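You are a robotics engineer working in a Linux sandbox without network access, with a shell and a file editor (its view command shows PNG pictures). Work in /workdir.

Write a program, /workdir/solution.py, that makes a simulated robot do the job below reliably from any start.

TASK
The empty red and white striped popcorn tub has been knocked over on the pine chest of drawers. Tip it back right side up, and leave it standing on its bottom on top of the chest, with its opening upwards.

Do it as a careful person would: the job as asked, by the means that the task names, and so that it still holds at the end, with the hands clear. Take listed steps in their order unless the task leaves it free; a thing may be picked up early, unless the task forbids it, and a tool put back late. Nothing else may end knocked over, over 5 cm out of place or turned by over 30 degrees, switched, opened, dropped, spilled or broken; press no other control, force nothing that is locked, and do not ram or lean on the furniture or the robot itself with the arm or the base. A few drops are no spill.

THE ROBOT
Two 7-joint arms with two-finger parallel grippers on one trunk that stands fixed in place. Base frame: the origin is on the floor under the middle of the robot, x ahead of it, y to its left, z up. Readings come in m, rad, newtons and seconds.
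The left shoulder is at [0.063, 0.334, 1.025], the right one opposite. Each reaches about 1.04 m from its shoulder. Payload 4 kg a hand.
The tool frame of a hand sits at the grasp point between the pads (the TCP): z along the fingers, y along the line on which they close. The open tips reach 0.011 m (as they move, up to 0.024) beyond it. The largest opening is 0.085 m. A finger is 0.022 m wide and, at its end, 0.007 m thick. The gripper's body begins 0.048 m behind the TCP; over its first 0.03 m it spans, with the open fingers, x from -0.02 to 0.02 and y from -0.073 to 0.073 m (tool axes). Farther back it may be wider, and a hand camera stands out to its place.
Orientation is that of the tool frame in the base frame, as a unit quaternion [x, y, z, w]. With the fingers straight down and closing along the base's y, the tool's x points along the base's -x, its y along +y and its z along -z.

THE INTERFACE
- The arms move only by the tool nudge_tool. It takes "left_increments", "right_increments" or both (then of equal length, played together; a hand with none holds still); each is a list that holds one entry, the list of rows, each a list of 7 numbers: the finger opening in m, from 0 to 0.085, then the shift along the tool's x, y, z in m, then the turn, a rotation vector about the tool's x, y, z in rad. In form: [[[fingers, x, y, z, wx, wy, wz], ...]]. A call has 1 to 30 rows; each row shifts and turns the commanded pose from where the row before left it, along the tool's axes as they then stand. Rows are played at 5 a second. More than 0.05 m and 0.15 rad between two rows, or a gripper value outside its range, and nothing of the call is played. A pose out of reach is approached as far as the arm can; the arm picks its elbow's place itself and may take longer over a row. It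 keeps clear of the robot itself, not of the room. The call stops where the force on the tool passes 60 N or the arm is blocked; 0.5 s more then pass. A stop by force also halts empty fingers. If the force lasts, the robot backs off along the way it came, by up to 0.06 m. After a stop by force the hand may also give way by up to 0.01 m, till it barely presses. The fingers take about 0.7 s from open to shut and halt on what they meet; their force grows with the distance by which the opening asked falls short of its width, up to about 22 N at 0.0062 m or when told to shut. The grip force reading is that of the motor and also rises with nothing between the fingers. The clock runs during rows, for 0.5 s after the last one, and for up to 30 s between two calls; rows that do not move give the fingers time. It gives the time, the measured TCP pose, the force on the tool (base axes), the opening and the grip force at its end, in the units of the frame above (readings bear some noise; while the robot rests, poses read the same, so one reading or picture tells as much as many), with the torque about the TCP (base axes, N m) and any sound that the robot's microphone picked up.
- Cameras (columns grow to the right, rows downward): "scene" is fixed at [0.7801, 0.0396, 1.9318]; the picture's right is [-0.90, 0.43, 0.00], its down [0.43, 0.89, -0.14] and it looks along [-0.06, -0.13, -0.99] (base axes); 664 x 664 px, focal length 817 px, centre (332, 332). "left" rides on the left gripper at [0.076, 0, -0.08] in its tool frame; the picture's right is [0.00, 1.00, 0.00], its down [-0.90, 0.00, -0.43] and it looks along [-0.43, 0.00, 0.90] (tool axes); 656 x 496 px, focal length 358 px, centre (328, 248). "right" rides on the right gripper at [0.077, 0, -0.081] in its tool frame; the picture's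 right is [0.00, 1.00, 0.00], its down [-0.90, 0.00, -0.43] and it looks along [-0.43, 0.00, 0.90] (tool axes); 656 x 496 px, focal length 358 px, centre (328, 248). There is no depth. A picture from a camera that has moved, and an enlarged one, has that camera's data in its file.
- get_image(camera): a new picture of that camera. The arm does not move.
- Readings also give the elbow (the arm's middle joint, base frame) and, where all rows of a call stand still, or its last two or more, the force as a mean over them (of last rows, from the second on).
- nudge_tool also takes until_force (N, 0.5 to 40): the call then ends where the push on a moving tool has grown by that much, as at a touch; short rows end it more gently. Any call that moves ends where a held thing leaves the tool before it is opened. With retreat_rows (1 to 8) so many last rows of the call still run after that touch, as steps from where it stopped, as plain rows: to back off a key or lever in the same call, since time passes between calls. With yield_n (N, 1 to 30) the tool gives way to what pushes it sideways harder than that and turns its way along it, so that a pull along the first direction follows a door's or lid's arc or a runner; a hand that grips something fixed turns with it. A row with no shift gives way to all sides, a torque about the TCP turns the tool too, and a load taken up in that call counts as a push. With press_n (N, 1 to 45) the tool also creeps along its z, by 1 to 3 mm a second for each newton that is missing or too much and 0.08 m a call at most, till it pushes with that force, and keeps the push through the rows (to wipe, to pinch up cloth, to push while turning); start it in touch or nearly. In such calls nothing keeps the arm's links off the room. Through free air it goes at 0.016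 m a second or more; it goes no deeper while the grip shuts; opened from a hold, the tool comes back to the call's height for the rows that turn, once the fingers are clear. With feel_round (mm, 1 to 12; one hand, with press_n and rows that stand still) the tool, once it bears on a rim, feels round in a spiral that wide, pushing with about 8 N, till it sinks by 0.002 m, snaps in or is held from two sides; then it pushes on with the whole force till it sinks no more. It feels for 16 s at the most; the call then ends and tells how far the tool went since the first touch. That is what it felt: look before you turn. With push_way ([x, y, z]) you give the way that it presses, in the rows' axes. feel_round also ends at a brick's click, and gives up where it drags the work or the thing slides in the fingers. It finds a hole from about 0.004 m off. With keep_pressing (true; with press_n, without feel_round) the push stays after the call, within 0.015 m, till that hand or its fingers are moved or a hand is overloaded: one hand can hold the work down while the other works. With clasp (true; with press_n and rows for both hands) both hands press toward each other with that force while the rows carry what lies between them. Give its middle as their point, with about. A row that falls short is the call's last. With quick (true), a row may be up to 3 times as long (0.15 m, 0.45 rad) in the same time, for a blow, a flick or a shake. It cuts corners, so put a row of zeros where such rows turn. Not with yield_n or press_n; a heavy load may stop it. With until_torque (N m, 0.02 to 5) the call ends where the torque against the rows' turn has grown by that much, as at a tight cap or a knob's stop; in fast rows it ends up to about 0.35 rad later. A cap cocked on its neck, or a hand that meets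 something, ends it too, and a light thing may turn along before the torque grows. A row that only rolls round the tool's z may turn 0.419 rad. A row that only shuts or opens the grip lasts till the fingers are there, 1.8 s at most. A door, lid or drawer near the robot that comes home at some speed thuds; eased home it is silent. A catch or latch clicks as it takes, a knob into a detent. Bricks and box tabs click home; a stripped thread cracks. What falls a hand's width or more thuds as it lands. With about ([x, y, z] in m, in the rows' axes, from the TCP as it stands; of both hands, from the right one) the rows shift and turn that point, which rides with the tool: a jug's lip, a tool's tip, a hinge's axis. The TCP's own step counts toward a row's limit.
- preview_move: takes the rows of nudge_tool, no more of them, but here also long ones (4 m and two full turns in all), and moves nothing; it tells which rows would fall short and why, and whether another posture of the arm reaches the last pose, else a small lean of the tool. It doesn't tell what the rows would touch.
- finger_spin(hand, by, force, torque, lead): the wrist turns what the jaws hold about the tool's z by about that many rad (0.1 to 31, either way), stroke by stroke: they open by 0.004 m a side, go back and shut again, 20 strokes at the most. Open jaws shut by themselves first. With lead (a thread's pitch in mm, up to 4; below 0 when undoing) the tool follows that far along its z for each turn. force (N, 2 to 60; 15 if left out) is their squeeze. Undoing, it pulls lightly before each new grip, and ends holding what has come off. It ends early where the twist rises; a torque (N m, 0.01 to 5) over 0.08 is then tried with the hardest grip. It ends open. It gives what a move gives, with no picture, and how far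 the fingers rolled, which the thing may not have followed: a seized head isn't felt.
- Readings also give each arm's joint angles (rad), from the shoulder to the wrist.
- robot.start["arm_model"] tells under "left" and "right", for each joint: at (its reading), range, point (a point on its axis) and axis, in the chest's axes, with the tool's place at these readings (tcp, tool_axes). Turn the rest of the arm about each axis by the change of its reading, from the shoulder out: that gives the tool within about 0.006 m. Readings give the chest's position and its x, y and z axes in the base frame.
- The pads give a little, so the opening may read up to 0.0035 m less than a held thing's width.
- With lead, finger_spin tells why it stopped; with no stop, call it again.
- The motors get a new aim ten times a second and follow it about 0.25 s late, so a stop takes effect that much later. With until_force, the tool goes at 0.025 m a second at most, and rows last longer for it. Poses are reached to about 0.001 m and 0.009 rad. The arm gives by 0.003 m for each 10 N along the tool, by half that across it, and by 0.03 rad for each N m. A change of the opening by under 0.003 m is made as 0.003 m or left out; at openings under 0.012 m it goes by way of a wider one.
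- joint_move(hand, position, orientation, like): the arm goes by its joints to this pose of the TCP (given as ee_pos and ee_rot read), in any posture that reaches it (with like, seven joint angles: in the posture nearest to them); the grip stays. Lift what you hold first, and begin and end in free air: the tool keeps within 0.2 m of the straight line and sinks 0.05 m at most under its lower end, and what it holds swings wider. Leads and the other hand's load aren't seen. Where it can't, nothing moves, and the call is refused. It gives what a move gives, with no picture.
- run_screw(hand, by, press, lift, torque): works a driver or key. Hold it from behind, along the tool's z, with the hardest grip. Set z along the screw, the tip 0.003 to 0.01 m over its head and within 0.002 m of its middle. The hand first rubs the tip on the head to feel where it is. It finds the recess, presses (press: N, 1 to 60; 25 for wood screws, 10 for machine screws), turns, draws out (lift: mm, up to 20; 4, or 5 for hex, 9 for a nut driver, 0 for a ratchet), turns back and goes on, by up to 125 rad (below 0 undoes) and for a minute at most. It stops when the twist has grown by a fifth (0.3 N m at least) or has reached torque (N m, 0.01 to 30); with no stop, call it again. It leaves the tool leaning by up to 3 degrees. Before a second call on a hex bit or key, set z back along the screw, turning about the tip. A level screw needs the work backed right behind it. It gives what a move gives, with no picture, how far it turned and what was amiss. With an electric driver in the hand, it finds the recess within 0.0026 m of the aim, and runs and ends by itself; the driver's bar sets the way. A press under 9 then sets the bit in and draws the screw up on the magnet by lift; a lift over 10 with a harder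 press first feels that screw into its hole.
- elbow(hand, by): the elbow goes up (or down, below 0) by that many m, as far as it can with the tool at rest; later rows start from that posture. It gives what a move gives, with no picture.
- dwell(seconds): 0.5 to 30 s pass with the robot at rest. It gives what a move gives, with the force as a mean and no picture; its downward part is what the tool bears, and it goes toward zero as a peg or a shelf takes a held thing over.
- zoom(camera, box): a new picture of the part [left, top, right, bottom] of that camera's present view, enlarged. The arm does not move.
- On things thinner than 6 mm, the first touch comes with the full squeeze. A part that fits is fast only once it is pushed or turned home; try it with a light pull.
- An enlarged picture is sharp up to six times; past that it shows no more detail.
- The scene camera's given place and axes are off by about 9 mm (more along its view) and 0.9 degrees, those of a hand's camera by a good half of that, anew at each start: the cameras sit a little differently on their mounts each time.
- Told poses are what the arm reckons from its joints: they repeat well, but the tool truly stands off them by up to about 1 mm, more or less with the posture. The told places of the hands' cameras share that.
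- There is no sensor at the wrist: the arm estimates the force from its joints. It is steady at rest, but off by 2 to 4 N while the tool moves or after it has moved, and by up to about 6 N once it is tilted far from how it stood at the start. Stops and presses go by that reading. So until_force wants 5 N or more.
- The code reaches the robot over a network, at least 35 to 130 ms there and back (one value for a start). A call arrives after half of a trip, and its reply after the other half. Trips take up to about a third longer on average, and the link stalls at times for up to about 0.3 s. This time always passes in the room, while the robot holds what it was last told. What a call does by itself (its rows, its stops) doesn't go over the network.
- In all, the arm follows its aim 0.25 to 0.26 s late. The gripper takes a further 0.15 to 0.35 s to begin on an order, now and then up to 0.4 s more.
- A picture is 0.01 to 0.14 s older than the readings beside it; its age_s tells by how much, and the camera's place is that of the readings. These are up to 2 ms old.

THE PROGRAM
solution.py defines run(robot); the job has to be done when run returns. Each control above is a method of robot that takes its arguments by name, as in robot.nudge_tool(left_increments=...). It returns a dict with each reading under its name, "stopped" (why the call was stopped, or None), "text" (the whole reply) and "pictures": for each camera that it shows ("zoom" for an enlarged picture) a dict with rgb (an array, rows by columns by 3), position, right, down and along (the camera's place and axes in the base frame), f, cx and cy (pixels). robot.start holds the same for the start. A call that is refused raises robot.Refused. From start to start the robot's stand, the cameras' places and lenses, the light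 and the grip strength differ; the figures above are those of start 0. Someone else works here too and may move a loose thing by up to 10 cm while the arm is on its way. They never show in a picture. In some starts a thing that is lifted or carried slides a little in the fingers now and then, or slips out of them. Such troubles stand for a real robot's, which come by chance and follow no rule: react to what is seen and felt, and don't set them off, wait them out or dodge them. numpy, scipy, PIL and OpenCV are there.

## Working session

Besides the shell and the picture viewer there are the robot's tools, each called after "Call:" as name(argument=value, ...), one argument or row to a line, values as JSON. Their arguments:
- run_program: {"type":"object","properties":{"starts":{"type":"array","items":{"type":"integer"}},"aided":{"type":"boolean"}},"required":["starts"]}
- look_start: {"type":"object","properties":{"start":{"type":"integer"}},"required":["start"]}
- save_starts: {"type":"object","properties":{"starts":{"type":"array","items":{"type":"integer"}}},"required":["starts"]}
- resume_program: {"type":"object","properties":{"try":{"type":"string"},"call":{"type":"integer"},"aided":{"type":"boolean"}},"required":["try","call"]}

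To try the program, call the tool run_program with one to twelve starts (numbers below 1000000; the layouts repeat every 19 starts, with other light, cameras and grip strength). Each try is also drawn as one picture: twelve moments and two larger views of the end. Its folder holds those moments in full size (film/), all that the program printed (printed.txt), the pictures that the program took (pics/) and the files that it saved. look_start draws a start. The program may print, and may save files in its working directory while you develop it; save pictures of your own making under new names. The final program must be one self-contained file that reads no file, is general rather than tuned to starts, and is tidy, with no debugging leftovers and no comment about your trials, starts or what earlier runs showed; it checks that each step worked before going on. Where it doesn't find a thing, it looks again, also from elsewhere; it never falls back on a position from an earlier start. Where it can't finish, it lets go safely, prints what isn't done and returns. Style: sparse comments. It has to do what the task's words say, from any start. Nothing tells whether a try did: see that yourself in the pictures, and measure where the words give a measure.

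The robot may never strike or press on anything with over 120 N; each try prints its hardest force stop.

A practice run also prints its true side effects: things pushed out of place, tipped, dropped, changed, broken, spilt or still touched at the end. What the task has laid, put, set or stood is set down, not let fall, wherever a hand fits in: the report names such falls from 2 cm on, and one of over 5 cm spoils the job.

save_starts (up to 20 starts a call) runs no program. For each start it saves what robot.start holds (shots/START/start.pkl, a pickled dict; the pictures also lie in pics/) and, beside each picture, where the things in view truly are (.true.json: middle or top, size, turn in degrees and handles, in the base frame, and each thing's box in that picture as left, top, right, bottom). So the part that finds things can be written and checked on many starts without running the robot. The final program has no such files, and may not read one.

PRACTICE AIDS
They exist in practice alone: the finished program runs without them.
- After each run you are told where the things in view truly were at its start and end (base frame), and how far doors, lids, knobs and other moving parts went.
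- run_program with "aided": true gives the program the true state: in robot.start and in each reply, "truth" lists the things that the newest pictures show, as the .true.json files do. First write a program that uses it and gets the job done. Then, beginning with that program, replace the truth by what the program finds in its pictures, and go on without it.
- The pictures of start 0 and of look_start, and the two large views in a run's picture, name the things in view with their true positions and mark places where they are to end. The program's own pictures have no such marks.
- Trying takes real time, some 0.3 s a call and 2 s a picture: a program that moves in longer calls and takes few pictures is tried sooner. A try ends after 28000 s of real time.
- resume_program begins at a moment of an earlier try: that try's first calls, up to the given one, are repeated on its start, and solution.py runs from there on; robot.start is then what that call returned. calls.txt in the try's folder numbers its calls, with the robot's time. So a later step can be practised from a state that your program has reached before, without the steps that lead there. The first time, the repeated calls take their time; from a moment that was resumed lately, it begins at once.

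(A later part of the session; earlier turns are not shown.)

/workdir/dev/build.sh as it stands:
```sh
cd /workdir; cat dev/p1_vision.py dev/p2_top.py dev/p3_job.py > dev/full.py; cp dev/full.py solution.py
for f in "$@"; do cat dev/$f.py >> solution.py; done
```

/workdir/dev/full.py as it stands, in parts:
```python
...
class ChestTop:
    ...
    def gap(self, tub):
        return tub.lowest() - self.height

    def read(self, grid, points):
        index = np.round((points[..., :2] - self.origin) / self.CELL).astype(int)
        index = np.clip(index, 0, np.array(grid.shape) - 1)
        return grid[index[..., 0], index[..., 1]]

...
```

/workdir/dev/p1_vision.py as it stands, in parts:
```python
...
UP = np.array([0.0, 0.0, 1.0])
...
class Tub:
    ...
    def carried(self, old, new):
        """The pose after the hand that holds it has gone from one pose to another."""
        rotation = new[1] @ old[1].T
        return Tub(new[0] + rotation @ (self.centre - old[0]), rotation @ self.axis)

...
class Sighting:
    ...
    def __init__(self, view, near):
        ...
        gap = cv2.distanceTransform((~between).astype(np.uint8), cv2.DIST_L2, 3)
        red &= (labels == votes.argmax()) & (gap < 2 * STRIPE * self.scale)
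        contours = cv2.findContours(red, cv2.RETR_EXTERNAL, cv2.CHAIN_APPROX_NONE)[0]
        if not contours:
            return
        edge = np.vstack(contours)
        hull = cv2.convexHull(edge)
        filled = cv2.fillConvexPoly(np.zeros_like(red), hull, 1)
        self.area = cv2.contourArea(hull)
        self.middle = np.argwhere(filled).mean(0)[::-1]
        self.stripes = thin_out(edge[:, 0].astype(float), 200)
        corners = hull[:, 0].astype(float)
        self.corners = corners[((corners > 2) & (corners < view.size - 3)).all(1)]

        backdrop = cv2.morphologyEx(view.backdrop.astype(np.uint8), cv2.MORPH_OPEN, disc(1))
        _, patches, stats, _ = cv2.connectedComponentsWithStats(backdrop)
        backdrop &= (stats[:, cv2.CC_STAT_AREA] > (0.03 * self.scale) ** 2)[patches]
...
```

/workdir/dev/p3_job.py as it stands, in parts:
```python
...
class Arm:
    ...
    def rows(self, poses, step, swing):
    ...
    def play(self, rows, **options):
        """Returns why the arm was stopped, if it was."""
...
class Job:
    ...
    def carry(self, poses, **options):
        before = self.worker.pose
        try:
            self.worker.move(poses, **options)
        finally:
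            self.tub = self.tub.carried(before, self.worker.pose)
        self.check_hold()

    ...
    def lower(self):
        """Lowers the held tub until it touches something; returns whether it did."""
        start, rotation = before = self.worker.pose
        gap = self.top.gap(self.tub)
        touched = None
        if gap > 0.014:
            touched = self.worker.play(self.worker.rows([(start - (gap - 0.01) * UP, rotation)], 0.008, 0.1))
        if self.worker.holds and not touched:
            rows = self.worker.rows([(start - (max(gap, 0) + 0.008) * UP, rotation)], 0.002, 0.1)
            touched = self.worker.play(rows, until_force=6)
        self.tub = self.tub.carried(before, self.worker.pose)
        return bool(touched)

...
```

View /workdir/v/s.png

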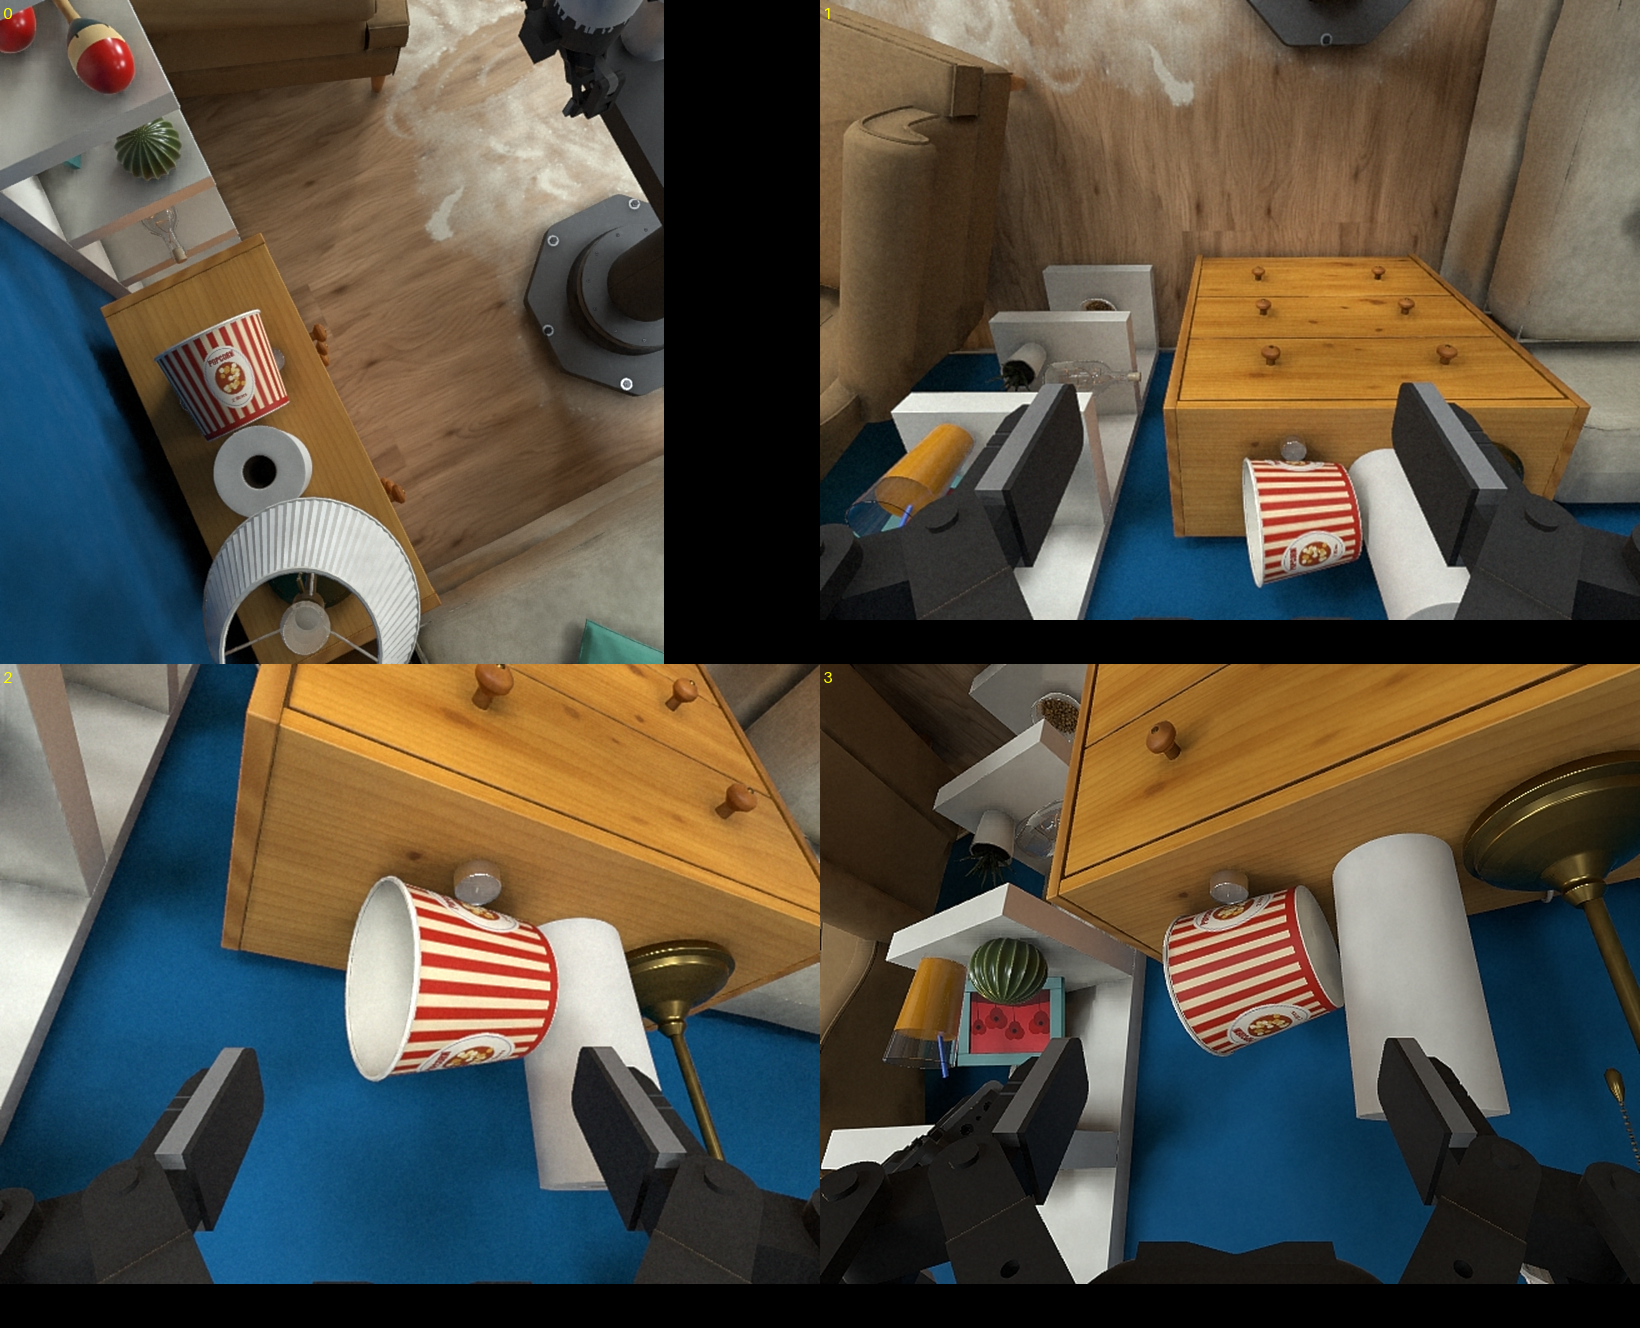

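```bash
cd /workdir && cat runs/01*/log.txt runs/009*/log.txt | grep preview | sed -E 's/#[0-9]+//; s/[0-9.]+/N/g' | cut -c1-200 | sort | uniq -c | sort -rn | head -5
python3 - <<'E'
p='/workdir/dev/p3_job.py'; s=open(p).read()
i=s.index("        gap = self.top.gap(self.tub)\n        touched = None"); j=s.index("        self.tub = self.tub.carried(before, self.worker.pose)\n        return bool")
s=s[:i]+'''        goal = start - (max(self.top.gap(self.tub), 0) + 0.008) * UP
        touched = self.worker.play(self.worker.rows([(goal, rotation)], 0.002, 0.1), until_force=6)
'''+s[j:]
open(p,'w').write(s)
p='/workdir/dev/p1_vision.py'; s=open(p).read()
s=s.replace("self.area = cv2.contourArea(hull)","self.area = max(cv2.contourArea(hull), 1.0)")
open(p,'w').write(s)
E
sh dev/build.sh log
```

```text
    297    preview every row is in reach
```

Call:
run_program(
  starts=[1012,2023,3034,4045,5056,6067,7078,8089,9090,10101,11212,12323],
)

```text
start 1012: the program ran to its end; ended at 54 s after 47 calls; force stops 0; side effects: none; picture: runs/014_start1012/film.png
truly, at the start (base frame, m): popcorn tub middle [0.92, -0.077, 0.769], turned -90.0 degrees; pine chest top top [0.922, 0.038, 0.697], turned -90.0 degrees
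truly, at the end (base frame, m): popcorn tub middle [0.916, -0.171, 0.765], turned -88.0 degrees; pine chest top top [0.922, 0.038, 0.697], turned -90.0 degrees; tealight middle [0.855, -0.08, 0.705], turned -90.0 degrees; lamp pull chain middle [0.918, 0.185, 0.954], slid to -0.0 (shut 0.0, open 0.02); kitchen roll middle [0.92, 0.065, 0.812], turned -90.0 degrees; table lamp middle [0.922, 0.203, 0.935], turned -90.0 degrees; tealight middle [0.985, -0.08, 0.705], turned -90.0 degrees; maraca middle [0.884, -0.514, 0.999], turned -81.0 degrees; table lamp shade middle [0.922, 0.219, 1.117], turned to -0.0 degrees (shut 0.0, open 360.0); ceramic cactus ornament middle [0.885, -0.471, 0.71], turned -90.0 degrees
truly, parts that move: lamp pull chain slides from 0 (shut) to 20 (open) mm: -0 at the start, -0 to -0 on the way, -0 at the end; table lamp shade turns from 0 (shut) to 360 (open) degrees: -0 at the start, -0 to -0 on the way, -0 at the end; top chest drawer slides from 0 (shut) to 190 (open) mm: 0 at the start, 0 to 0 on the way, 0 at the end
The tub stands upright on the chest.

start 2023: the program ran to its end; ended at 55 s after 48 calls; force stops 0; side effects: none; picture: runs/014_start2023/film.png
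truly, at the start (base frame, m): popcorn tub middle [0.87, -0.127, 0.769], turned -90.0 degrees; pine chest top top [0.871, -0.012, 0.697], turned -90.0 degrees
truly, at the end (base frame, m): popcorn tub middle [0.874, -0.223, 0.765], turned -92.0 degrees; pine chest top top [0.871, -0.012, 0.697], turned -90.0 degrees; tealight middle [0.805, -0.13, 0.705], turned -90.0 degrees; kitchen roll middle [0.87, 0.015, 0.812], turned -90.0 degrees; lamp pull chain middle [0.868, 0.135, 0.954], slid to -0.0 (shut 0.0, open 0.02); table lamp middle [0.872, 0.153, 0.935], turned -90.0 degrees; tealight middle [0.935, -0.13, 0.705], turned -90.0 degrees; table lamp shade middle [0.872, 0.169, 1.117], turned to -0.0 degrees (shut 0.0, open 360.0); maraca middle [0.834, -0.564, 0.999], turned -81.0 degrees
truly, parts that move: lamp pull chain slides from 0 (shut) to 20 (open) mm: -0 at the start, -0 to -0 on the way, -0 at the end; table lamp shade turns from 0 (shut) to 360 (open) degrees: -0 at the start, -0 to -0 on the way, -0 at the end; top chest drawer slides from 0 (shut) to 190 (open) mm: 0 at the start, 0 to 0 on the way, 0 at the end
The tub stands upright on the chest.

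start 3034: the program ran to its end; ended at 53 s after 47 calls; force stops 0; side effects: none; picture: runs/014_start3034/film.png
truly, at the start (base frame, m): popcorn tub middle [0.87, -0.027, 0.769], turned -90.0 degrees; pine chest top top [0.872, 0.088, 0.697], turned -90.0 degrees
truly, at the end (base frame, m): popcorn tub middle [0.867, -0.12, 0.765], turned -87.0 degrees; pine chest top top [0.872, 0.088, 0.697], turned -90.0 degrees; tealight middle [0.805, -0.03, 0.705], turned -90.0 degrees; lamp pull chain middle [0.868, 0.235, 0.954], slid to -0.0 (shut 0.0, open 0.02); kitchen roll middle [0.87, 0.115, 0.812], turned -90.0 degrees; table lamp middle [0.872, 0.253, 0.935], turned -90.0 degrees; tealight middle [0.935, -0.03, 0.705], turned -90.0 degrees; maraca middle [0.834, -0.464, 0.999], turned -81.0 degrees; table lamp shade middle [0.872, 0.27, 1.117], turned to -0.0 degrees (shut 0.0, open 360.0); ceramic cactus ornament middle [0.835, -0.421, 0.71], turned -90.0 degrees
truly, parts that move: lamp pull chain slides from 0 (shut) to 20 (open) mm: -0 at the start, -0 to -0 on the way, -0 at the end; table lamp shade turns from 0 (shut) to 360 (open) degrees: -0 at the start, -0 to -0 on the way, -0 at the end; top chest drawer slides from 0 (shut) to 190 (open) mm: 0 at the start, 0 to 0 on the way, 0 at the end
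The tub stands upright on the chest.

start 4045: the program ran to its end; ended at 52 s after 47 calls; force stops 0; side effects: none; picture: runs/014_start4045/film.png
truly, at the start (base frame, m): popcorn tub middle [0.87, -0.027, 0.769], turned -90.0 degrees
truly, at the end (base frame, m): popcorn tub middle [0.871, -0.119, 0.765], turned -87.0 degrees; pine chest top top [0.872, 0.088, 0.697], turned -90.0 degrees; tealight middle [0.805, -0.03, 0.705], turned -90.0 degrees; kitchen roll middle [0.87, 0.115, 0.812], turned -90.0 degrees; lamp pull chain middle [0.868, 0.235, 0.954], slid to -0.0 (shut 0.0, open 0.02); table lamp middle [0.872, 0.253, 0.935], turned -90.0 degrees; tealight middle [0.935, -0.03, 0.705], turned -90.0 degrees; table lamp shade middle [0.872, 0.269, 1.117], turned to -0.0 degrees (shut 0.0, open 360.0); maraca middle [0.834, -0.464, 0.999], turned -81.0 degrees; top chest drawer middle [0.822, 0.088, 0.563], slid to 0.0 (shut 0.0, open 0.19); ceramic cactus ornament middle [0.835, -0.421, 0.71], turned -90.0 degrees
truly, parts that move: lamp pull chain slides from 0 (shut) to 20 (open) mm: -0 at the start, -0 to -0 on the way, -0 at the end; table lamp shade turns from 0 (shut) to 360 (open) degrees: -0 at the start, -0 to -0 on the way, -0 at the end; top chest drawer slides from 0 (shut) to 190 (open) mm: 0 at the start, 0 to 0 on the way, 0 at the end
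The tub stands upright on the chest.

start 5056: the program ran to its end; ended at 55 s after 47 calls; force stops 0; side effects: none; picture: runs/014_start5056/film.png
truly, at the start (base frame, m): popcorn tub middle [0.92, -0.077, 0.769], turned -90.0 degrees; pine chest top top [0.922, 0.038, 0.697], turned -90.0 degrees
truly, at the end (base frame, m): popcorn tub middle [0.925, -0.172, 0.765], turned -88.0 degrees; pine chest top top [0.922, 0.038, 0.697], turned -90.0 degrees; tealight middle [0.855, -0.08, 0.705], turned -90.0 degrees; lamp pull chain middle [0.918, 0.185, 0.954], slid to -0.0 (shut 0.0, open 0.02); kitchen roll middle [0.92, 0.065, 0.812], turned -90.0 degrees; table lamp middle [0.922, 0.203, 0.935], turned -90.0 degrees; tealight middle [0.985, -0.08, 0.705], turned -90.0 degrees; table lamp shade middle [0.922, 0.219, 1.117], turned to -0.0 degrees (shut 0.0, open 360.0); maraca middle [0.884, -0.514, 0.999], turned -81.0 degrees; ceramic cactus ornament middle [0.885, -0.471, 0.71], turned -90.0 degrees
truly, parts that move: table lamp shade turns from 0 (shut) to 360 (open) degrees: -0 at the start, -0 to -0 on the way, -0 at the end; lamp pull chain slides from 0 (shut) to 20 (open) mm: -0 at the start, -0 to -0 on the way, -0 at the end; top chest drawer slides from 0 (shut) to 190 (open) mm: 0 at the start, 0 to 0 on the way, 0 at the end
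The tub stands upright on the chest.

start 6067: the program ran to its end; ended at 53 s after 47 calls; force stops 0; side effects: none; picture: runs/014_start6067/film.png
truly, at the start (base frame, m): popcorn tub middle [0.87, -0.127, 0.769], turned -90.0 degrees; pine chest top top [0.872, -0.012, 0.697], turned -90.0 degrees
truly, at the end (base frame, m): popcorn tub middle [0.88, -0.212, 0.765], turned -80.0 degrees; pine chest top top [0.872, -0.012, 0.697], turned -90.0 degrees; tealight middle [0.805, -0.13, 0.705], turned -90.0 degrees; lamp pull chain middle [0.868, 0.135, 0.954], slid to -0.0 (shut 0.0, open 0.02); kitchen roll middle [0.87, 0.015, 0.812], turned -90.0 degrees; table lamp middle [0.872, 0.153, 0.935], turned -90.0 degrees; maraca middle [0.834, -0.564, 0.999], turned -81.0 degrees; tealight middle [0.935, -0.13, 0.705], turned -90.0 degrees; table lamp shade middle [0.872, 0.17, 1.117], turned to -0.0 degrees (shut 0.0, open 360.0); ceramic cactus ornament middle [0.835, -0.521, 0.71], turned -90.0 degrees; top chest drawer middle [0.822, -0.012, 0.563], slid to 0.0 (shut 0.0, open 0.19)
truly, parts that move: lamp pull chain slides from 0 (shut) to 20 (open) mm: -0 at the start, -0 to -0 on the way, -0 at the end; table lamp shade turns from 0 (shut) to 360 (open) degrees: -0 at the start, -0 to -0 on the way, -0 at the end; top chest drawer slides from 0 (shut) to 190 (open) mm: 0 at the start, 0 to 0 on the way, 0 at the end
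The tub stands upright on the chest.

start 7078: the program ran to its end; ended at 52 s after 47 calls; force stops 0; side effects: none; picture: runs/014_start7078/film.png
truly, at the start (base frame, m): popcorn tub middle [0.87, -0.027, 0.769], turned -90.0 degrees; pine chest top top [0.872, 0.088, 0.697], turned -90.0 degrees
truly, at the end (base frame, m): popcorn tub middle [0.868, -0.123, 0.765], turned -87.0 degrees; pine chest top top [0.872, 0.088, 0.697], turned -90.0 degrees; tealight middle [0.805, -0.03, 0.705], turned -90.0 degrees; lamp pull chain middle [0.868, 0.235, 0.954], slid to -0.0 (shut 0.0, open 0.02); kitchen roll middle [0.87, 0.115, 0.812], turned -90.0 degrees; table lamp middle [0.872, 0.253, 0.935], turned -90.0 degrees; table lamp shade middle [0.872, 0.269, 1.117], turned to -0.0 degrees (shut 0.0, open 360.0); tealight middle [0.935, -0.03, 0.705], turned -90.0 degrees; maraca middle [0.834, -0.464, 0.999], turned -81.0 degrees; ceramic cactus ornament middle [0.835, -0.421, 0.71], turned -90.0 degrees
truly, parts that move: table lamp shade turns from 0 (shut) to 360 (open) degrees: -0 at the start, -0 to -0 on the way, -0 at the end; top chest drawer slides from 0 (shut) to 190 (open) mm: 0 at the start, 0 to 0 on the way, 0 at the end; lamp pull chain slides from 0 (shut) to 20 (open) mm: -0 at the start, -0 to -0 on the way, -0 at the end
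The tub stands upright on the chest.

start 8089: the program ran to its end; ended at 54 s after 47 calls; force stops 0; side effects: none; picture: runs/014_start8089/film.png
truly, at the start (base frame, m): popcorn tub middle [0.92, -0.077, 0.769], turned -90.0 degrees
truly, at the end (base frame, m): popcorn tub middle [0.918, -0.171, 0.765], turned -87.0 degrees; pine chest top top [0.922, 0.038, 0.697], turned -90.0 degrees; tealight middle [0.855, -0.08, 0.705], turned -90.0 degrees; kitchen roll middle [0.92, 0.065, 0.812], turned -90.0 degrees; lamp pull chain middle [0.918, 0.185, 0.954], slid to -0.0 (shut 0.0, open 0.02); table lamp middle [0.922, 0.203, 0.935], turned -90.0 degrees; maraca middle [0.884, -0.514, 0.999], turned -81.0 degrees; tealight middle [0.985, -0.08, 0.705], turned -90.0 degrees; table lamp shade middle [0.922, 0.219, 1.117], turned to -0.0 degrees (shut 0.0, open 360.0); ceramic cactus ornament middle [0.885, -0.471, 0.71], turned -90.0 degrees
truly, parts that move: lamp pull chain slides from 0 (shut) to 20 (open) mm: -0 at the start, -0 to -0 on the way, -0 at the end; table lamp shade turns from 0 (shut) to 360 (open) degrees: -0 at the start, -0 to -0 on the way, -0 at the end; top chest drawer slides from 0 (shut) to 190 (open) mm: 0 at the start, 0 to 0 on the way, 0 at the end
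The tub stands upright on the chest.

start 9090: the program ran to its end; ended at 55 s after 47 calls; force stops 0; side effects: none; picture: runs/014_start9090/film.png
truly, at the start (base frame, m): popcorn tub middle [0.92, -0.077, 0.769], turned -90.0 degrees; pine chest top top [0.922, 0.038, 0.697], turned -90.0 degrees
truly, at the end (base frame, m): popcorn tub middle [0.922, -0.175, 0.765], turned -86.0 degrees; pine chest top top [0.922, 0.038, 0.697], turned -90.0 degrees; tealight middle [0.855, -0.08, 0.705], turned -90.0 degrees; lamp pull chain middle [0.918, 0.185, 0.954], slid to -0.0 (shut 0.0, open 0.02); kitchen roll middle [0.92, 0.065, 0.812], turned -90.0 degrees; table lamp middle [0.922, 0.203, 0.935], turned -90.0 degrees; maraca middle [0.884, -0.514, 0.999], turned -81.0 degrees; tealight middle [0.985, -0.08, 0.705], turned -90.0 degrees; table lamp shade middle [0.922, 0.22, 1.117], turned to -0.0 degrees (shut 0.0, open 360.0); ceramic cactus ornament middle [0.885, -0.471, 0.71], turned -90.0 degrees
truly, parts that move: lamp pull chain slides from 0 (shut) to 20 (open) mm: -0 at the start, -0 to -0 on the way, -0 at the end; table lamp shade turns from 0 (shut) to 360 (open) degrees: -0 at the start, -0 to -0 on the way, -0 at the end; top chest drawer slides from 0 (shut) to 190 (open) mm: 0 at the start, 0 to 0 on the way, 0 at the end
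The tub stands upright on the chest.

start 10101: the program ran to its end; ended at 55 s after 47 calls; force stops 0; side effects: none; picture: runs/014_start10101/film.png
truly, at the start (base frame, m): popcorn tub middle [0.87, -0.127, 0.769], turned -90.0 degrees; pine chest top top [0.871, -0.012, 0.697], turned -90.0 degrees; table lamp shade middle [0.872, 0.169, 1.117], turned to -0.0 degrees (shut 0.0, open 360.0)
truly, at the end (base frame, m): popcorn tub middle [0.866, -0.221, 0.765], turned -86.0 degrees; pine chest top top [0.871, -0.012, 0.697], turned -90.0 degrees; tealight middle [0.805, -0.13, 0.705], turned -90.0 degrees; lamp pull chain middle [0.868, 0.135, 0.954], slid to -0.0 (shut 0.0, open 0.02); kitchen roll middle [0.87, 0.015, 0.812], turned -90.0 degrees; table lamp middle [0.872, 0.153, 0.935], turned -90.0 degrees; table lamp shade middle [0.872, 0.169, 1.117], turned to -0.0 degrees (shut 0.0, open 360.0); tealight middle [0.935, -0.13, 0.705], turned -90.0 degrees; maraca middle [0.834, -0.564, 0.999], turned -81.0 degrees; ceramic cactus ornament middle [0.835, -0.521, 0.71], turned -90.0 degrees
truly, parts that move: table lamp shade turns from 0 (shut) to 360 (open) degrees: -0 at the start, -0 to -0 on the way, -0 at the end; lamp pull chain slides from 0 (shut) to 20 (open) mm: -0 at the start, -0 to -0 on the way, -0 at the end; top chest drawer slides from 0 (shut) to 190 (open) mm: 0 at the start, 0 to 0 on the way, 0 at the end
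The tub stands upright on the chest.

start 11212: the program ran to its end; ended at 54 s after 46 calls; force stops 0; side effects: none; picture: runs/014_start11212/film.png
truly, at the start (base frame, m): popcorn tub middle [0.92, -0.077, 0.769], turned -90.0 degrees
truly, at the end (base frame, m): popcorn tub middle [0.918, -0.171, 0.765], turned -89.0 degrees; pine chest top top [0.922, 0.038, 0.697], turned -90.0 degrees; tealight middle [0.855, -0.08, 0.705], turned -90.0 degrees; kitchen roll middle [0.92, 0.065, 0.812], turned -90.0 degrees; lamp pull chain middle [0.918, 0.185, 0.954], slid to -0.0 (shut 0.0, open 0.02); table lamp middle [0.922, 0.203, 0.935], turned -90.0 degrees; tealight middle [0.985, -0.08, 0.705], turned -90.0 degrees; table lamp shade middle [0.922, 0.22, 1.117], turned to -0.0 degrees (shut 0.0, open 360.0); maraca middle [0.884, -0.514, 0.999], turned -81.0 degrees; top chest drawer middle [0.872, 0.038, 0.563], slid to 0.0 (shut 0.0, open 0.19)
truly, parts that move: lamp pull chain slides from 0 (shut) to 20 (open) mm: -0 at the start, -0 to -0 on the way, -0 at the end; table lamp shade turns from 0 (shut) to 360 (open) degrees: -0 at the start, -0 to -0 on the way, -0 at the end; top chest drawer slides from 0 (shut) to 190 (open) mm: 0 at the start, 0 to 0 on the way, 0 at the end
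The tub stands upright on the chest.

start 12323: the program ran to its end; ended at 54 s after 47 calls; force stops 0; side effects: none; picture: runs/014_start12323/film.png
truly, at the start (base frame, m): popcorn tub middle [0.92, -0.077, 0.769], turned -90.0 degrees; pine chest top top [0.922, 0.038, 0.697], turned -90.0 degrees
truly, at the end (base frame, m): popcorn tub middle [0.904, -0.178, 0.765], turned -86.0 degrees; pine chest top top [0.922, 0.038, 0.697], turned -90.0 degrees; tealight middle [0.855, -0.08, 0.705], turned -90.0 degrees; lamp pull chain middle [0.918, 0.185, 0.954], slid to -0.0 (shut 0.0, open 0.02); kitchen roll middle [0.92, 0.065, 0.812], turned -90.0 degrees; table lamp middle [0.922, 0.203, 0.935], turned -90.0 degrees; tealight middle [0.985, -0.08, 0.705], turned -90.0 degrees; table lamp shade middle [0.922, 0.219, 1.117], turned to -0.0 degrees (shut 0.0, open 360.0); ceramic cactus ornament middle [0.885, -0.471, 0.71], turned -90.0 degrees
truly, parts that move: lamp pull chain slides from 0 (shut) to 20 (open) mm: -0 at the start, -0 to -0 on the way, -0 at the end; table lamp shade turns from 0 (shut) to 360 (open) degrees: -0 at the start, -0 to -0 on the way, -0 at the end; top chest drawer slides from 0 (shut) to 190 (open) mm: 0 at the start, 0 to 0 on the way, 0 at the end
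The tub stands upright on the chest.
```

```bash
cd /workdir && sh dev/build.sh && wc solution.py && cat dev/build.sh && sed -n 1,330p solution.py
```

```text
  860  4389 40132 solution.py
cd /workdir; cat dev/p1_vision.py dev/p2_top.py dev/p3_job.py > dev/full.py; cp dev/full.py solution.py
for f in "$@"; do cat dev/$f.py >> solution.py; done
"""Stand a knocked-over popcorn tub upright on the chest of drawers."""
import contextlib
import itertools
import math
from dataclasses import dataclass

import cv2
import numpy as np
from scipy.optimize import least_squares
from scipy.spatial.transform import Rotation

UP = np.array([0.0, 0.0, 1.0])

# The tub: a tapered wall with a rolled rim, in metres.
HEIGHT = 0.135
BASE_R = 0.0637
WALL_R = 0.0803
RIM_R = 0.083
STRIPE = 0.010
WALL = ((0.0, BASE_R), (0.1315, WALL_R))
RIM = ((0.133, RIM_R), (0.137, RIM_R - 0.001))
TAPER = math.atan2(WALL_R - BASE_R, HEIGHT)

# Expected mounting error of each camera: shift (m) and turn (rad) along its own axes.
HAND_MOUNT = np.array([0.0035, 0.0035, 0.006, 0.0055, 0.0055, 0.0055])
MOUNT_ERROR = {"scene": 1.7 * HAND_MOUNT, "left": HAND_MOUNT, "right": HAND_MOUNT}
MISFIT = 0.12

# The pinch on the rim: one finger inside, one outside, the hand leaning along the rim.
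PINCH_R = 0.076
PINCH_DEPTH = 0.012
PINCH_LEANS = np.radians([45, -45, 35, -35])
PINCH_OPENING = 0.05
HELD_WIDTHS = (0.002, 0.016)
STANDOFF = 0.12
LIFT = 0.023

# The hand and wrist as spheres in the tool frame: x, y, z, radius.
HAND = np.array([
    [0, 0.028, 0.008, 0.014], [0, -0.028, 0.008, 0.014], [0, 0.042, -0.045, 0.026], [0, -0.042, -0.045, 0.026],
    [0, 0, -0.09, 0.045], [0.077, 0, -0.088, 0.028], [-0.045, 0, -0.11, 0.026], [0, 0, -0.14, 0.048],
    [0.052, 0, -0.17, 0.045], [0, 0, -0.2, 0.048], [0, 0, -0.255, 0.05], [0, 0, -0.31, 0.06]])

ATTEMPTS = 5


class Setback(Exception):
    """A step did not work as planned."""


def unit(v):
    return np.asarray(v, float) / max(np.linalg.norm(v), 1e-12)


def turn(rotvec):
    return Rotation.from_rotvec(rotvec).as_matrix()


def across(axis):
    """Two unit vectors square to the axis, the first as far upward as it can be."""
    ref = UP if abs(axis[2]) < 0.97 else np.array([-1.0, 0.0, 0.0])
    first = unit(ref - axis * (ref @ axis))
    return first, np.cross(axis, first)


def disc(radius):
    size = 2 * max(1, round(radius)) + 1
    return cv2.getStructuringElement(cv2.MORPH_ELLIPSE, (size, size))


def thin_out(points, count):
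    if len(points) <= count:
        return points
    return points[np.linspace(0, len(points) - 1, count).astype(int)]


@dataclass
class Tub:
    centre: np.ndarray
    axis: np.ndarray

    def rings(self, *heights_and_radii, count=48):
        first, second = across(self.axis)
        angles = np.linspace(0, 2 * np.pi, count, endpoint=False)[:, None]
        spokes = np.cos(angles) * first + np.sin(angles) * second
        return [self.centre + (h - HEIGHT / 2) * self.axis + r * spokes for h, r in heights_and_radii]

    def ends(self):
        return np.vstack(self.rings(WALL[0], (HEIGHT, RIM_R)))

    def lowest(self):
        return np.vstack(self.rings(*WALL))[:, 2].min()

    def tilt(self):
        return math.acos(np.clip(self.axis[2], -1, 1))

    def carried(self, old, new):
        """The pose after the hand that holds it has gone from one pose to another."""
        rotation = new[1] @ old[1].T
        return Tub(new[0] + rotation @ (self.centre - old[0]), rotation @ self.axis)

    def distance(self, points):
        """Roughly how far the points lie from the tub, taken as a solid."""
        along = (points - self.centre) @ self.axis
        radial = np.linalg.norm(points - self.centre - along[..., None] * self.axis, axis=-1)
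        radius = np.interp(along, [-HEIGHT / 2, HEIGHT / 2], [BASE_R, RIM_R])
        return np.hypot(np.maximum(abs(along) - HEIGHT / 2, 0), np.maximum(radial - radius, 0))

    def shifted_from(self, other):
        return np.linalg.norm(self.centre - other.centre) + HEIGHT / 2 * np.linalg.norm(self.axis - other.axis)


class View:
    """One picture, sorted by colour."""

    def __init__(self, camera, picture, robot_spheres=()):
        self.camera = camera
        self.robot_spheres = robot_spheres
        self.position = np.array(picture["position"], float)
        self.axes = np.array([picture["right"], picture["down"], picture["along"]], float)
        self.f = picture["f"]
        self.middle = np.array([picture["cx"], picture["cy"]]) - 0.5
        rgb = cv2.GaussianBlur(picture["rgb"].astype(np.float32), (0, 0), 0.7)
        self.size = np.array(rgb.shape[1::-1])
        r, g, b = np.moveaxis(rgb, 2, 0)
        hue, sat, value = np.moveaxis(cv2.cvtColor(rgb / 255, cv2.COLOR_RGB2HSV), 2, 0)
        self.red = ((r - g) - np.maximum(g - b, 0) > 0.30 * r + 5) & (r > b)
        self.pale = (sat < 0.45) & (value > 0.2) & ~self.red
        woody = (hue > 21) & (hue < 48) & (value > 0.06)
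        strong = sat[woody & (sat > 0.55)]
        self.pine = woody & (sat > (np.median(strong) if strong.size else 0.66) - 0.11)
        self.lit = value > 0.22
        self.backdrop = self.pine | ((hue > 170) & (hue < 230) & (sat > 0.68) & (value > 0.06))

    def frame(self, mount):
        return self.position + mount[:3] @ self.axes, turn(mount[3:]) @ self.axes

    def project(self, points, frame):
        local = (points - frame[0]) @ frame[1].T
        return self.middle + self.f * local[..., :2] / np.maximum(local[..., 2:], 0.01)

    def sample(self, mask, pixels):
        """The mask's values at these pixels, false outside the picture."""
        pixels = np.round(pixels).astype(int)
        column, row = np.moveaxis(np.clip(pixels, 0, self.size - 1), -1, 0)
        return (mask[row, column] > 0) & ((pixels >= 0) & (pixels < self.size)).all(-1)

    def ray(self, pixel):
        return unit(np.append((pixel - self.middle) / self.f, 1) @ self.axes)


class Sighting:
    """The red stripes and the nearby backdrop's edge in one view, as pixels."""

    def __init__(self, view, near):
        self.view = view
        self.scale = view.f / max(np.linalg.norm(near - view.position) - 0.02, 0.08)
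        self.found = False
        reach = disc(min(STRIPE * self.scale, 30))
        red = view.red.astype(np.uint8)
        closed = cv2.morphologyEx(red, cv2.MORPH_CLOSE, reach, borderType=cv2.BORDER_CONSTANT, borderValue=0)
        between = (closed > 0) & view.pale
        count, labels = cv2.connectedComponents(cv2.dilate(closed, disc(0.003 * self.scale)))
        votes = np.bincount(labels[between], minlength=count)
        if votes.max() < 6e-4 * self.scale ** 2:
            return
        between &= labels == votes.argmax()
        gap = cv2.distanceTransform((~between).astype(np.uint8), cv2.DIST_L2, 3)
        red &= (labels == votes.argmax()) & (gap < 2 * STRIPE * self.scale)
        contours = cv2.findContours(red, cv2.RETR_EXTERNAL, cv2.CHAIN_APPROX_NONE)[0]
        if not contours:
            return
        edge = np.vstack(contours)
        hull = cv2.convexHull(edge)
        filled = cv2.fillConvexPoly(np.zeros_like(red), hull, 1)
        self.area = max(cv2.contourArea(hull), 1.0)
        self.middle = np.argwhere(filled).mean(0)[::-1]
        self.stripes = thin_out(edge[:, 0].astype(float), 200)
        corners = hull[:, 0].astype(float)
        self.corners = corners[((corners > 2) & (corners < view.size - 3)).all(1)]

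        backdrop = cv2.morphologyEx(view.backdrop.astype(np.uint8), cv2.MORPH_OPEN, disc(1))
        _, patches, stats, _ = cv2.connectedComponentsWithStats(backdrop)
        backdrop &= (stats[:, cv2.CC_STAT_AREA] > (0.03 * self.scale) ** 2)[patches]
        border = backdrop > cv2.erode(backdrop, disc(1))
        away = cv2.distanceTransform(1 - filled, cv2.DIST_L2, 3)
        rows, columns = np.nonzero(border & (away > 0) & (away < 0.16 * self.scale))
        order = np.argsort(np.arctan2(rows - self.middle[1], columns - self.middle[0]))
        self.border = np.column_stack([columns, rows]).astype(float)[order]
        self.found = True

    def focus(self, tub, mount, margin, count):
        """Keep the backdrop's edge where it runs within the margin of the tub's outline."""
        outline = self.view.project(tub.ends(), self.view.frame(mount))
        close = outside(self.border, outline) < margin * self.scale
        self.outline = thin_out(self.border[close], count)

    def gaps(self, tub, mount):
        """Signed distances in metres, positive where a pixel contradicts the pose."""
        view = self.view
        frame = view.frame(mount)
        base, printed, *rim = view.project(np.array(tub.rings(*WALL, *RIM)), frame)
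        wall, rim = np.vstack([base, printed]), np.vstack(rim)
        stripes = outside(self.stripes, wall)
        along = (frame[0] - tub.centre) @ tub.axis
        if abs(along) > HEIGHT / 2:
            stripes = np.maximum(stripes, -outside(self.stripes, rim if along > 0 else base))
        corners = outside(self.corners, wall)
        outline = -np.minimum(outside(self.outline, wall), outside(self.outline, rim))
        return (stripes + 0.5) / self.scale, (corners + 0.5) / self.scale, (outline + 1.0) / self.scale


def outside(points, shape):
    """How far each point lies outside the convex hull of the shape."""
    hull = shape[cv2.convexHull(shape.astype(np.float32), returnPoints=False)[:, 0]]
    edges = np.roll(hull, -1, 0) - hull
    normals = edges[:, ::-1] * [1, -1] / (np.linalg.norm(edges, axis=1, keepdims=True) + 1e-12)
    return (points @ normals.T - (normals * hull).sum(1)).max(1)


def soften(gap, width):
    """Contradictions count with a long tail; slack, which any occluder causes, counts little."""
    x = gap / width
    wrong = np.sqrt(4 * np.log1p(x * x / 4))
    return np.where(x > 0, wrong, x / np.sqrt(1 + x * x))


class Eyes:
    """Fits the tub's pose to several views, and with it the cameras' mounting errors."""

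    def __init__(self):
        self.trusted, self.calibrated = {camera: np.zeros(6) for camera in MOUNT_ERROR}, False
        self.forget()

    def forget(self):
        """Falls back on the last trusted mounts."""
        self.mounts = dict(self.trusted)

    def trust(self):
        self.trusted, self.calibrated = dict(self.mounts), True

    def frame(self, view):
        return view.frame(self.mounts[view.camera])

    def refine(self, sightings, tub, widths, calibrate=True, steps=12):
        cameras = sorted({s.view.camera for s in sightings}) if calibrate else []
        first, second = across(tub.axis)

        def unpack(x):
            mounts = dict(self.mounts)
            mounts.update({c: self.trusted[c] + x[5 + 6 * i:11 + 6 * i] * MOUNT_ERROR[c] for i, c in enumerate(cameras)})
            return Tub(tub.centre + 0.01 * x[:3], unit(tub.axis + 0.15 * (x[3] * first + x[4] * second))), mounts

        def residuals(x, width):
            pose, mounts = unpack(x)
            parts = [0.1 * x[:5], (2.5 if self.calibrated else 1.0) * x[5:]]
            for s in sightings:
                stripes, corners, outline = s.gaps(pose, mounts[s.view.camera])
                parts += [0.5 * soften(np.maximum(stripes, 0), width), 0.5 * soften(corners, width),
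                          0.5 * soften(outline, width)]
            return np.concatenate(parts)

        x = np.concatenate([np.zeros(5)] + [(self.mounts[c] - self.trusted[c]) / MOUNT_ERROR[c] for c in cameras])
        for width in widths:
            pose, mounts = unpack(x)
            for s in sightings:
                s.focus(pose, mounts[s.view.camera], 2 * width + 0.009, 180)
            x = least_squares(residuals, x, args=(width,), max_nfev=steps, ftol=1e-3, xtol=1e-3).x
        pose, self.mounts = unpack(x)
        return pose

    def misfit(self, sighting, tub, tolerance=0.003):
        """The share of the pixels that contradict the pose."""
        mount = self.mounts[sighting.view.camera]
        sighting.focus(tub, mount, tolerance, 300)
        stripes, corners, outline = sighting.gaps(tub, mount)
        return ((stripes > tolerance).sum() + (outline > tolerance).sum()) / (len(stripes) + len(outline))

    def rough_place(self, sightings):
        """Where the lines of sight meet, with the stripes' apparent size as a weak range."""
        weights, pulls = np.zeros((3, 3)), np.zeros(3)
        for s in sightings:
            ray = s.view.ray(s.middle)
            distance = s.view.f * math.sqrt(HEIGHT * (BASE_R + WALL_R) / s.area)
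            weight = np.eye(3) - 0.995 * np.outer(ray, ray)
            weights += weight
            pulls += weight @ (s.view.position + distance * ray)
        return np.linalg.solve(weights, pulls)

    def agreeing(self, sightings):
        """The largest group of sightings whose lines of sight meet."""
        for size in range(len(sightings), 1, -1):
            for group in itertools.combinations(sightings, size):
                place = self.rough_place(group)
                if all(np.linalg.norm(np.cross(place - s.view.position, s.view.ray(s.middle))) < 0.05 for s in group):
                    return list(group)
        return []

    def support(self, sightings, tub, tolerance=0.004, least=2):
        """The sightings that the pose fits, provided that they are enough and all but one."""
        good = [s for s in sightings if self.misfit(s, tub, tolerance) < MISFIT]
        return good if len(good) >= max(least, len(sightings) - 1) else []

    def search(self, sightings):
        """The best of the poses refined from seeds in all directions."""
        centre = self.rough_place(sightings)
        seeds = [UP, -UP] + [np.array([math.cos(a), math.sin(a), 0.12]) for a in np.arange(8) * np.pi / 4]
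        seeds += [np.array([math.cos(a), math.sin(a), 1.0]) for a in np.arange(4) * np.pi / 2]
        rough = [self.refine(sightings, Tub(centre, unit(axis)), (0.012, 0.005), False, 8) for axis in seeds]
        distinct = []
        for pose in sorted(rough, key=lambda pose: sum(self.misfit(s, pose, 0.006) for s in sightings)):
            if all(pose.axis @ other.axis < 0.9 for other in distinct):
                distinct.append(pose)
        mounts, fits = self.mounts, []
        for pose in distinct[:4]:
            self.mounts = mounts
            pose = self.refine(sightings, pose, (0.008, 0.004, 0.0015))
            fits.append((sum(self.misfit(s, pose) for s in sightings), pose, self.mounts))
        _, pose, self.mounts = min(fits, key=lambda fit: fit[0])
        return pose

    def locate(self, sightings, expected=None, tolerance=0.004):
        """The pose that fits the sightings, trying the expected one first, and the sightings that it fits."""
        good = []
        if expected is not None and sightings:
            tub = self.refine(sightings, expected, (0.008, 0.003, 0.0015))
            good = self.support(sightings, tub, tolerance, 1 if tub.shifted_from(expected) < 0.012 else 2)
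        if not good:
            self.forget()
            sightings = self.agreeing(sightings)
```

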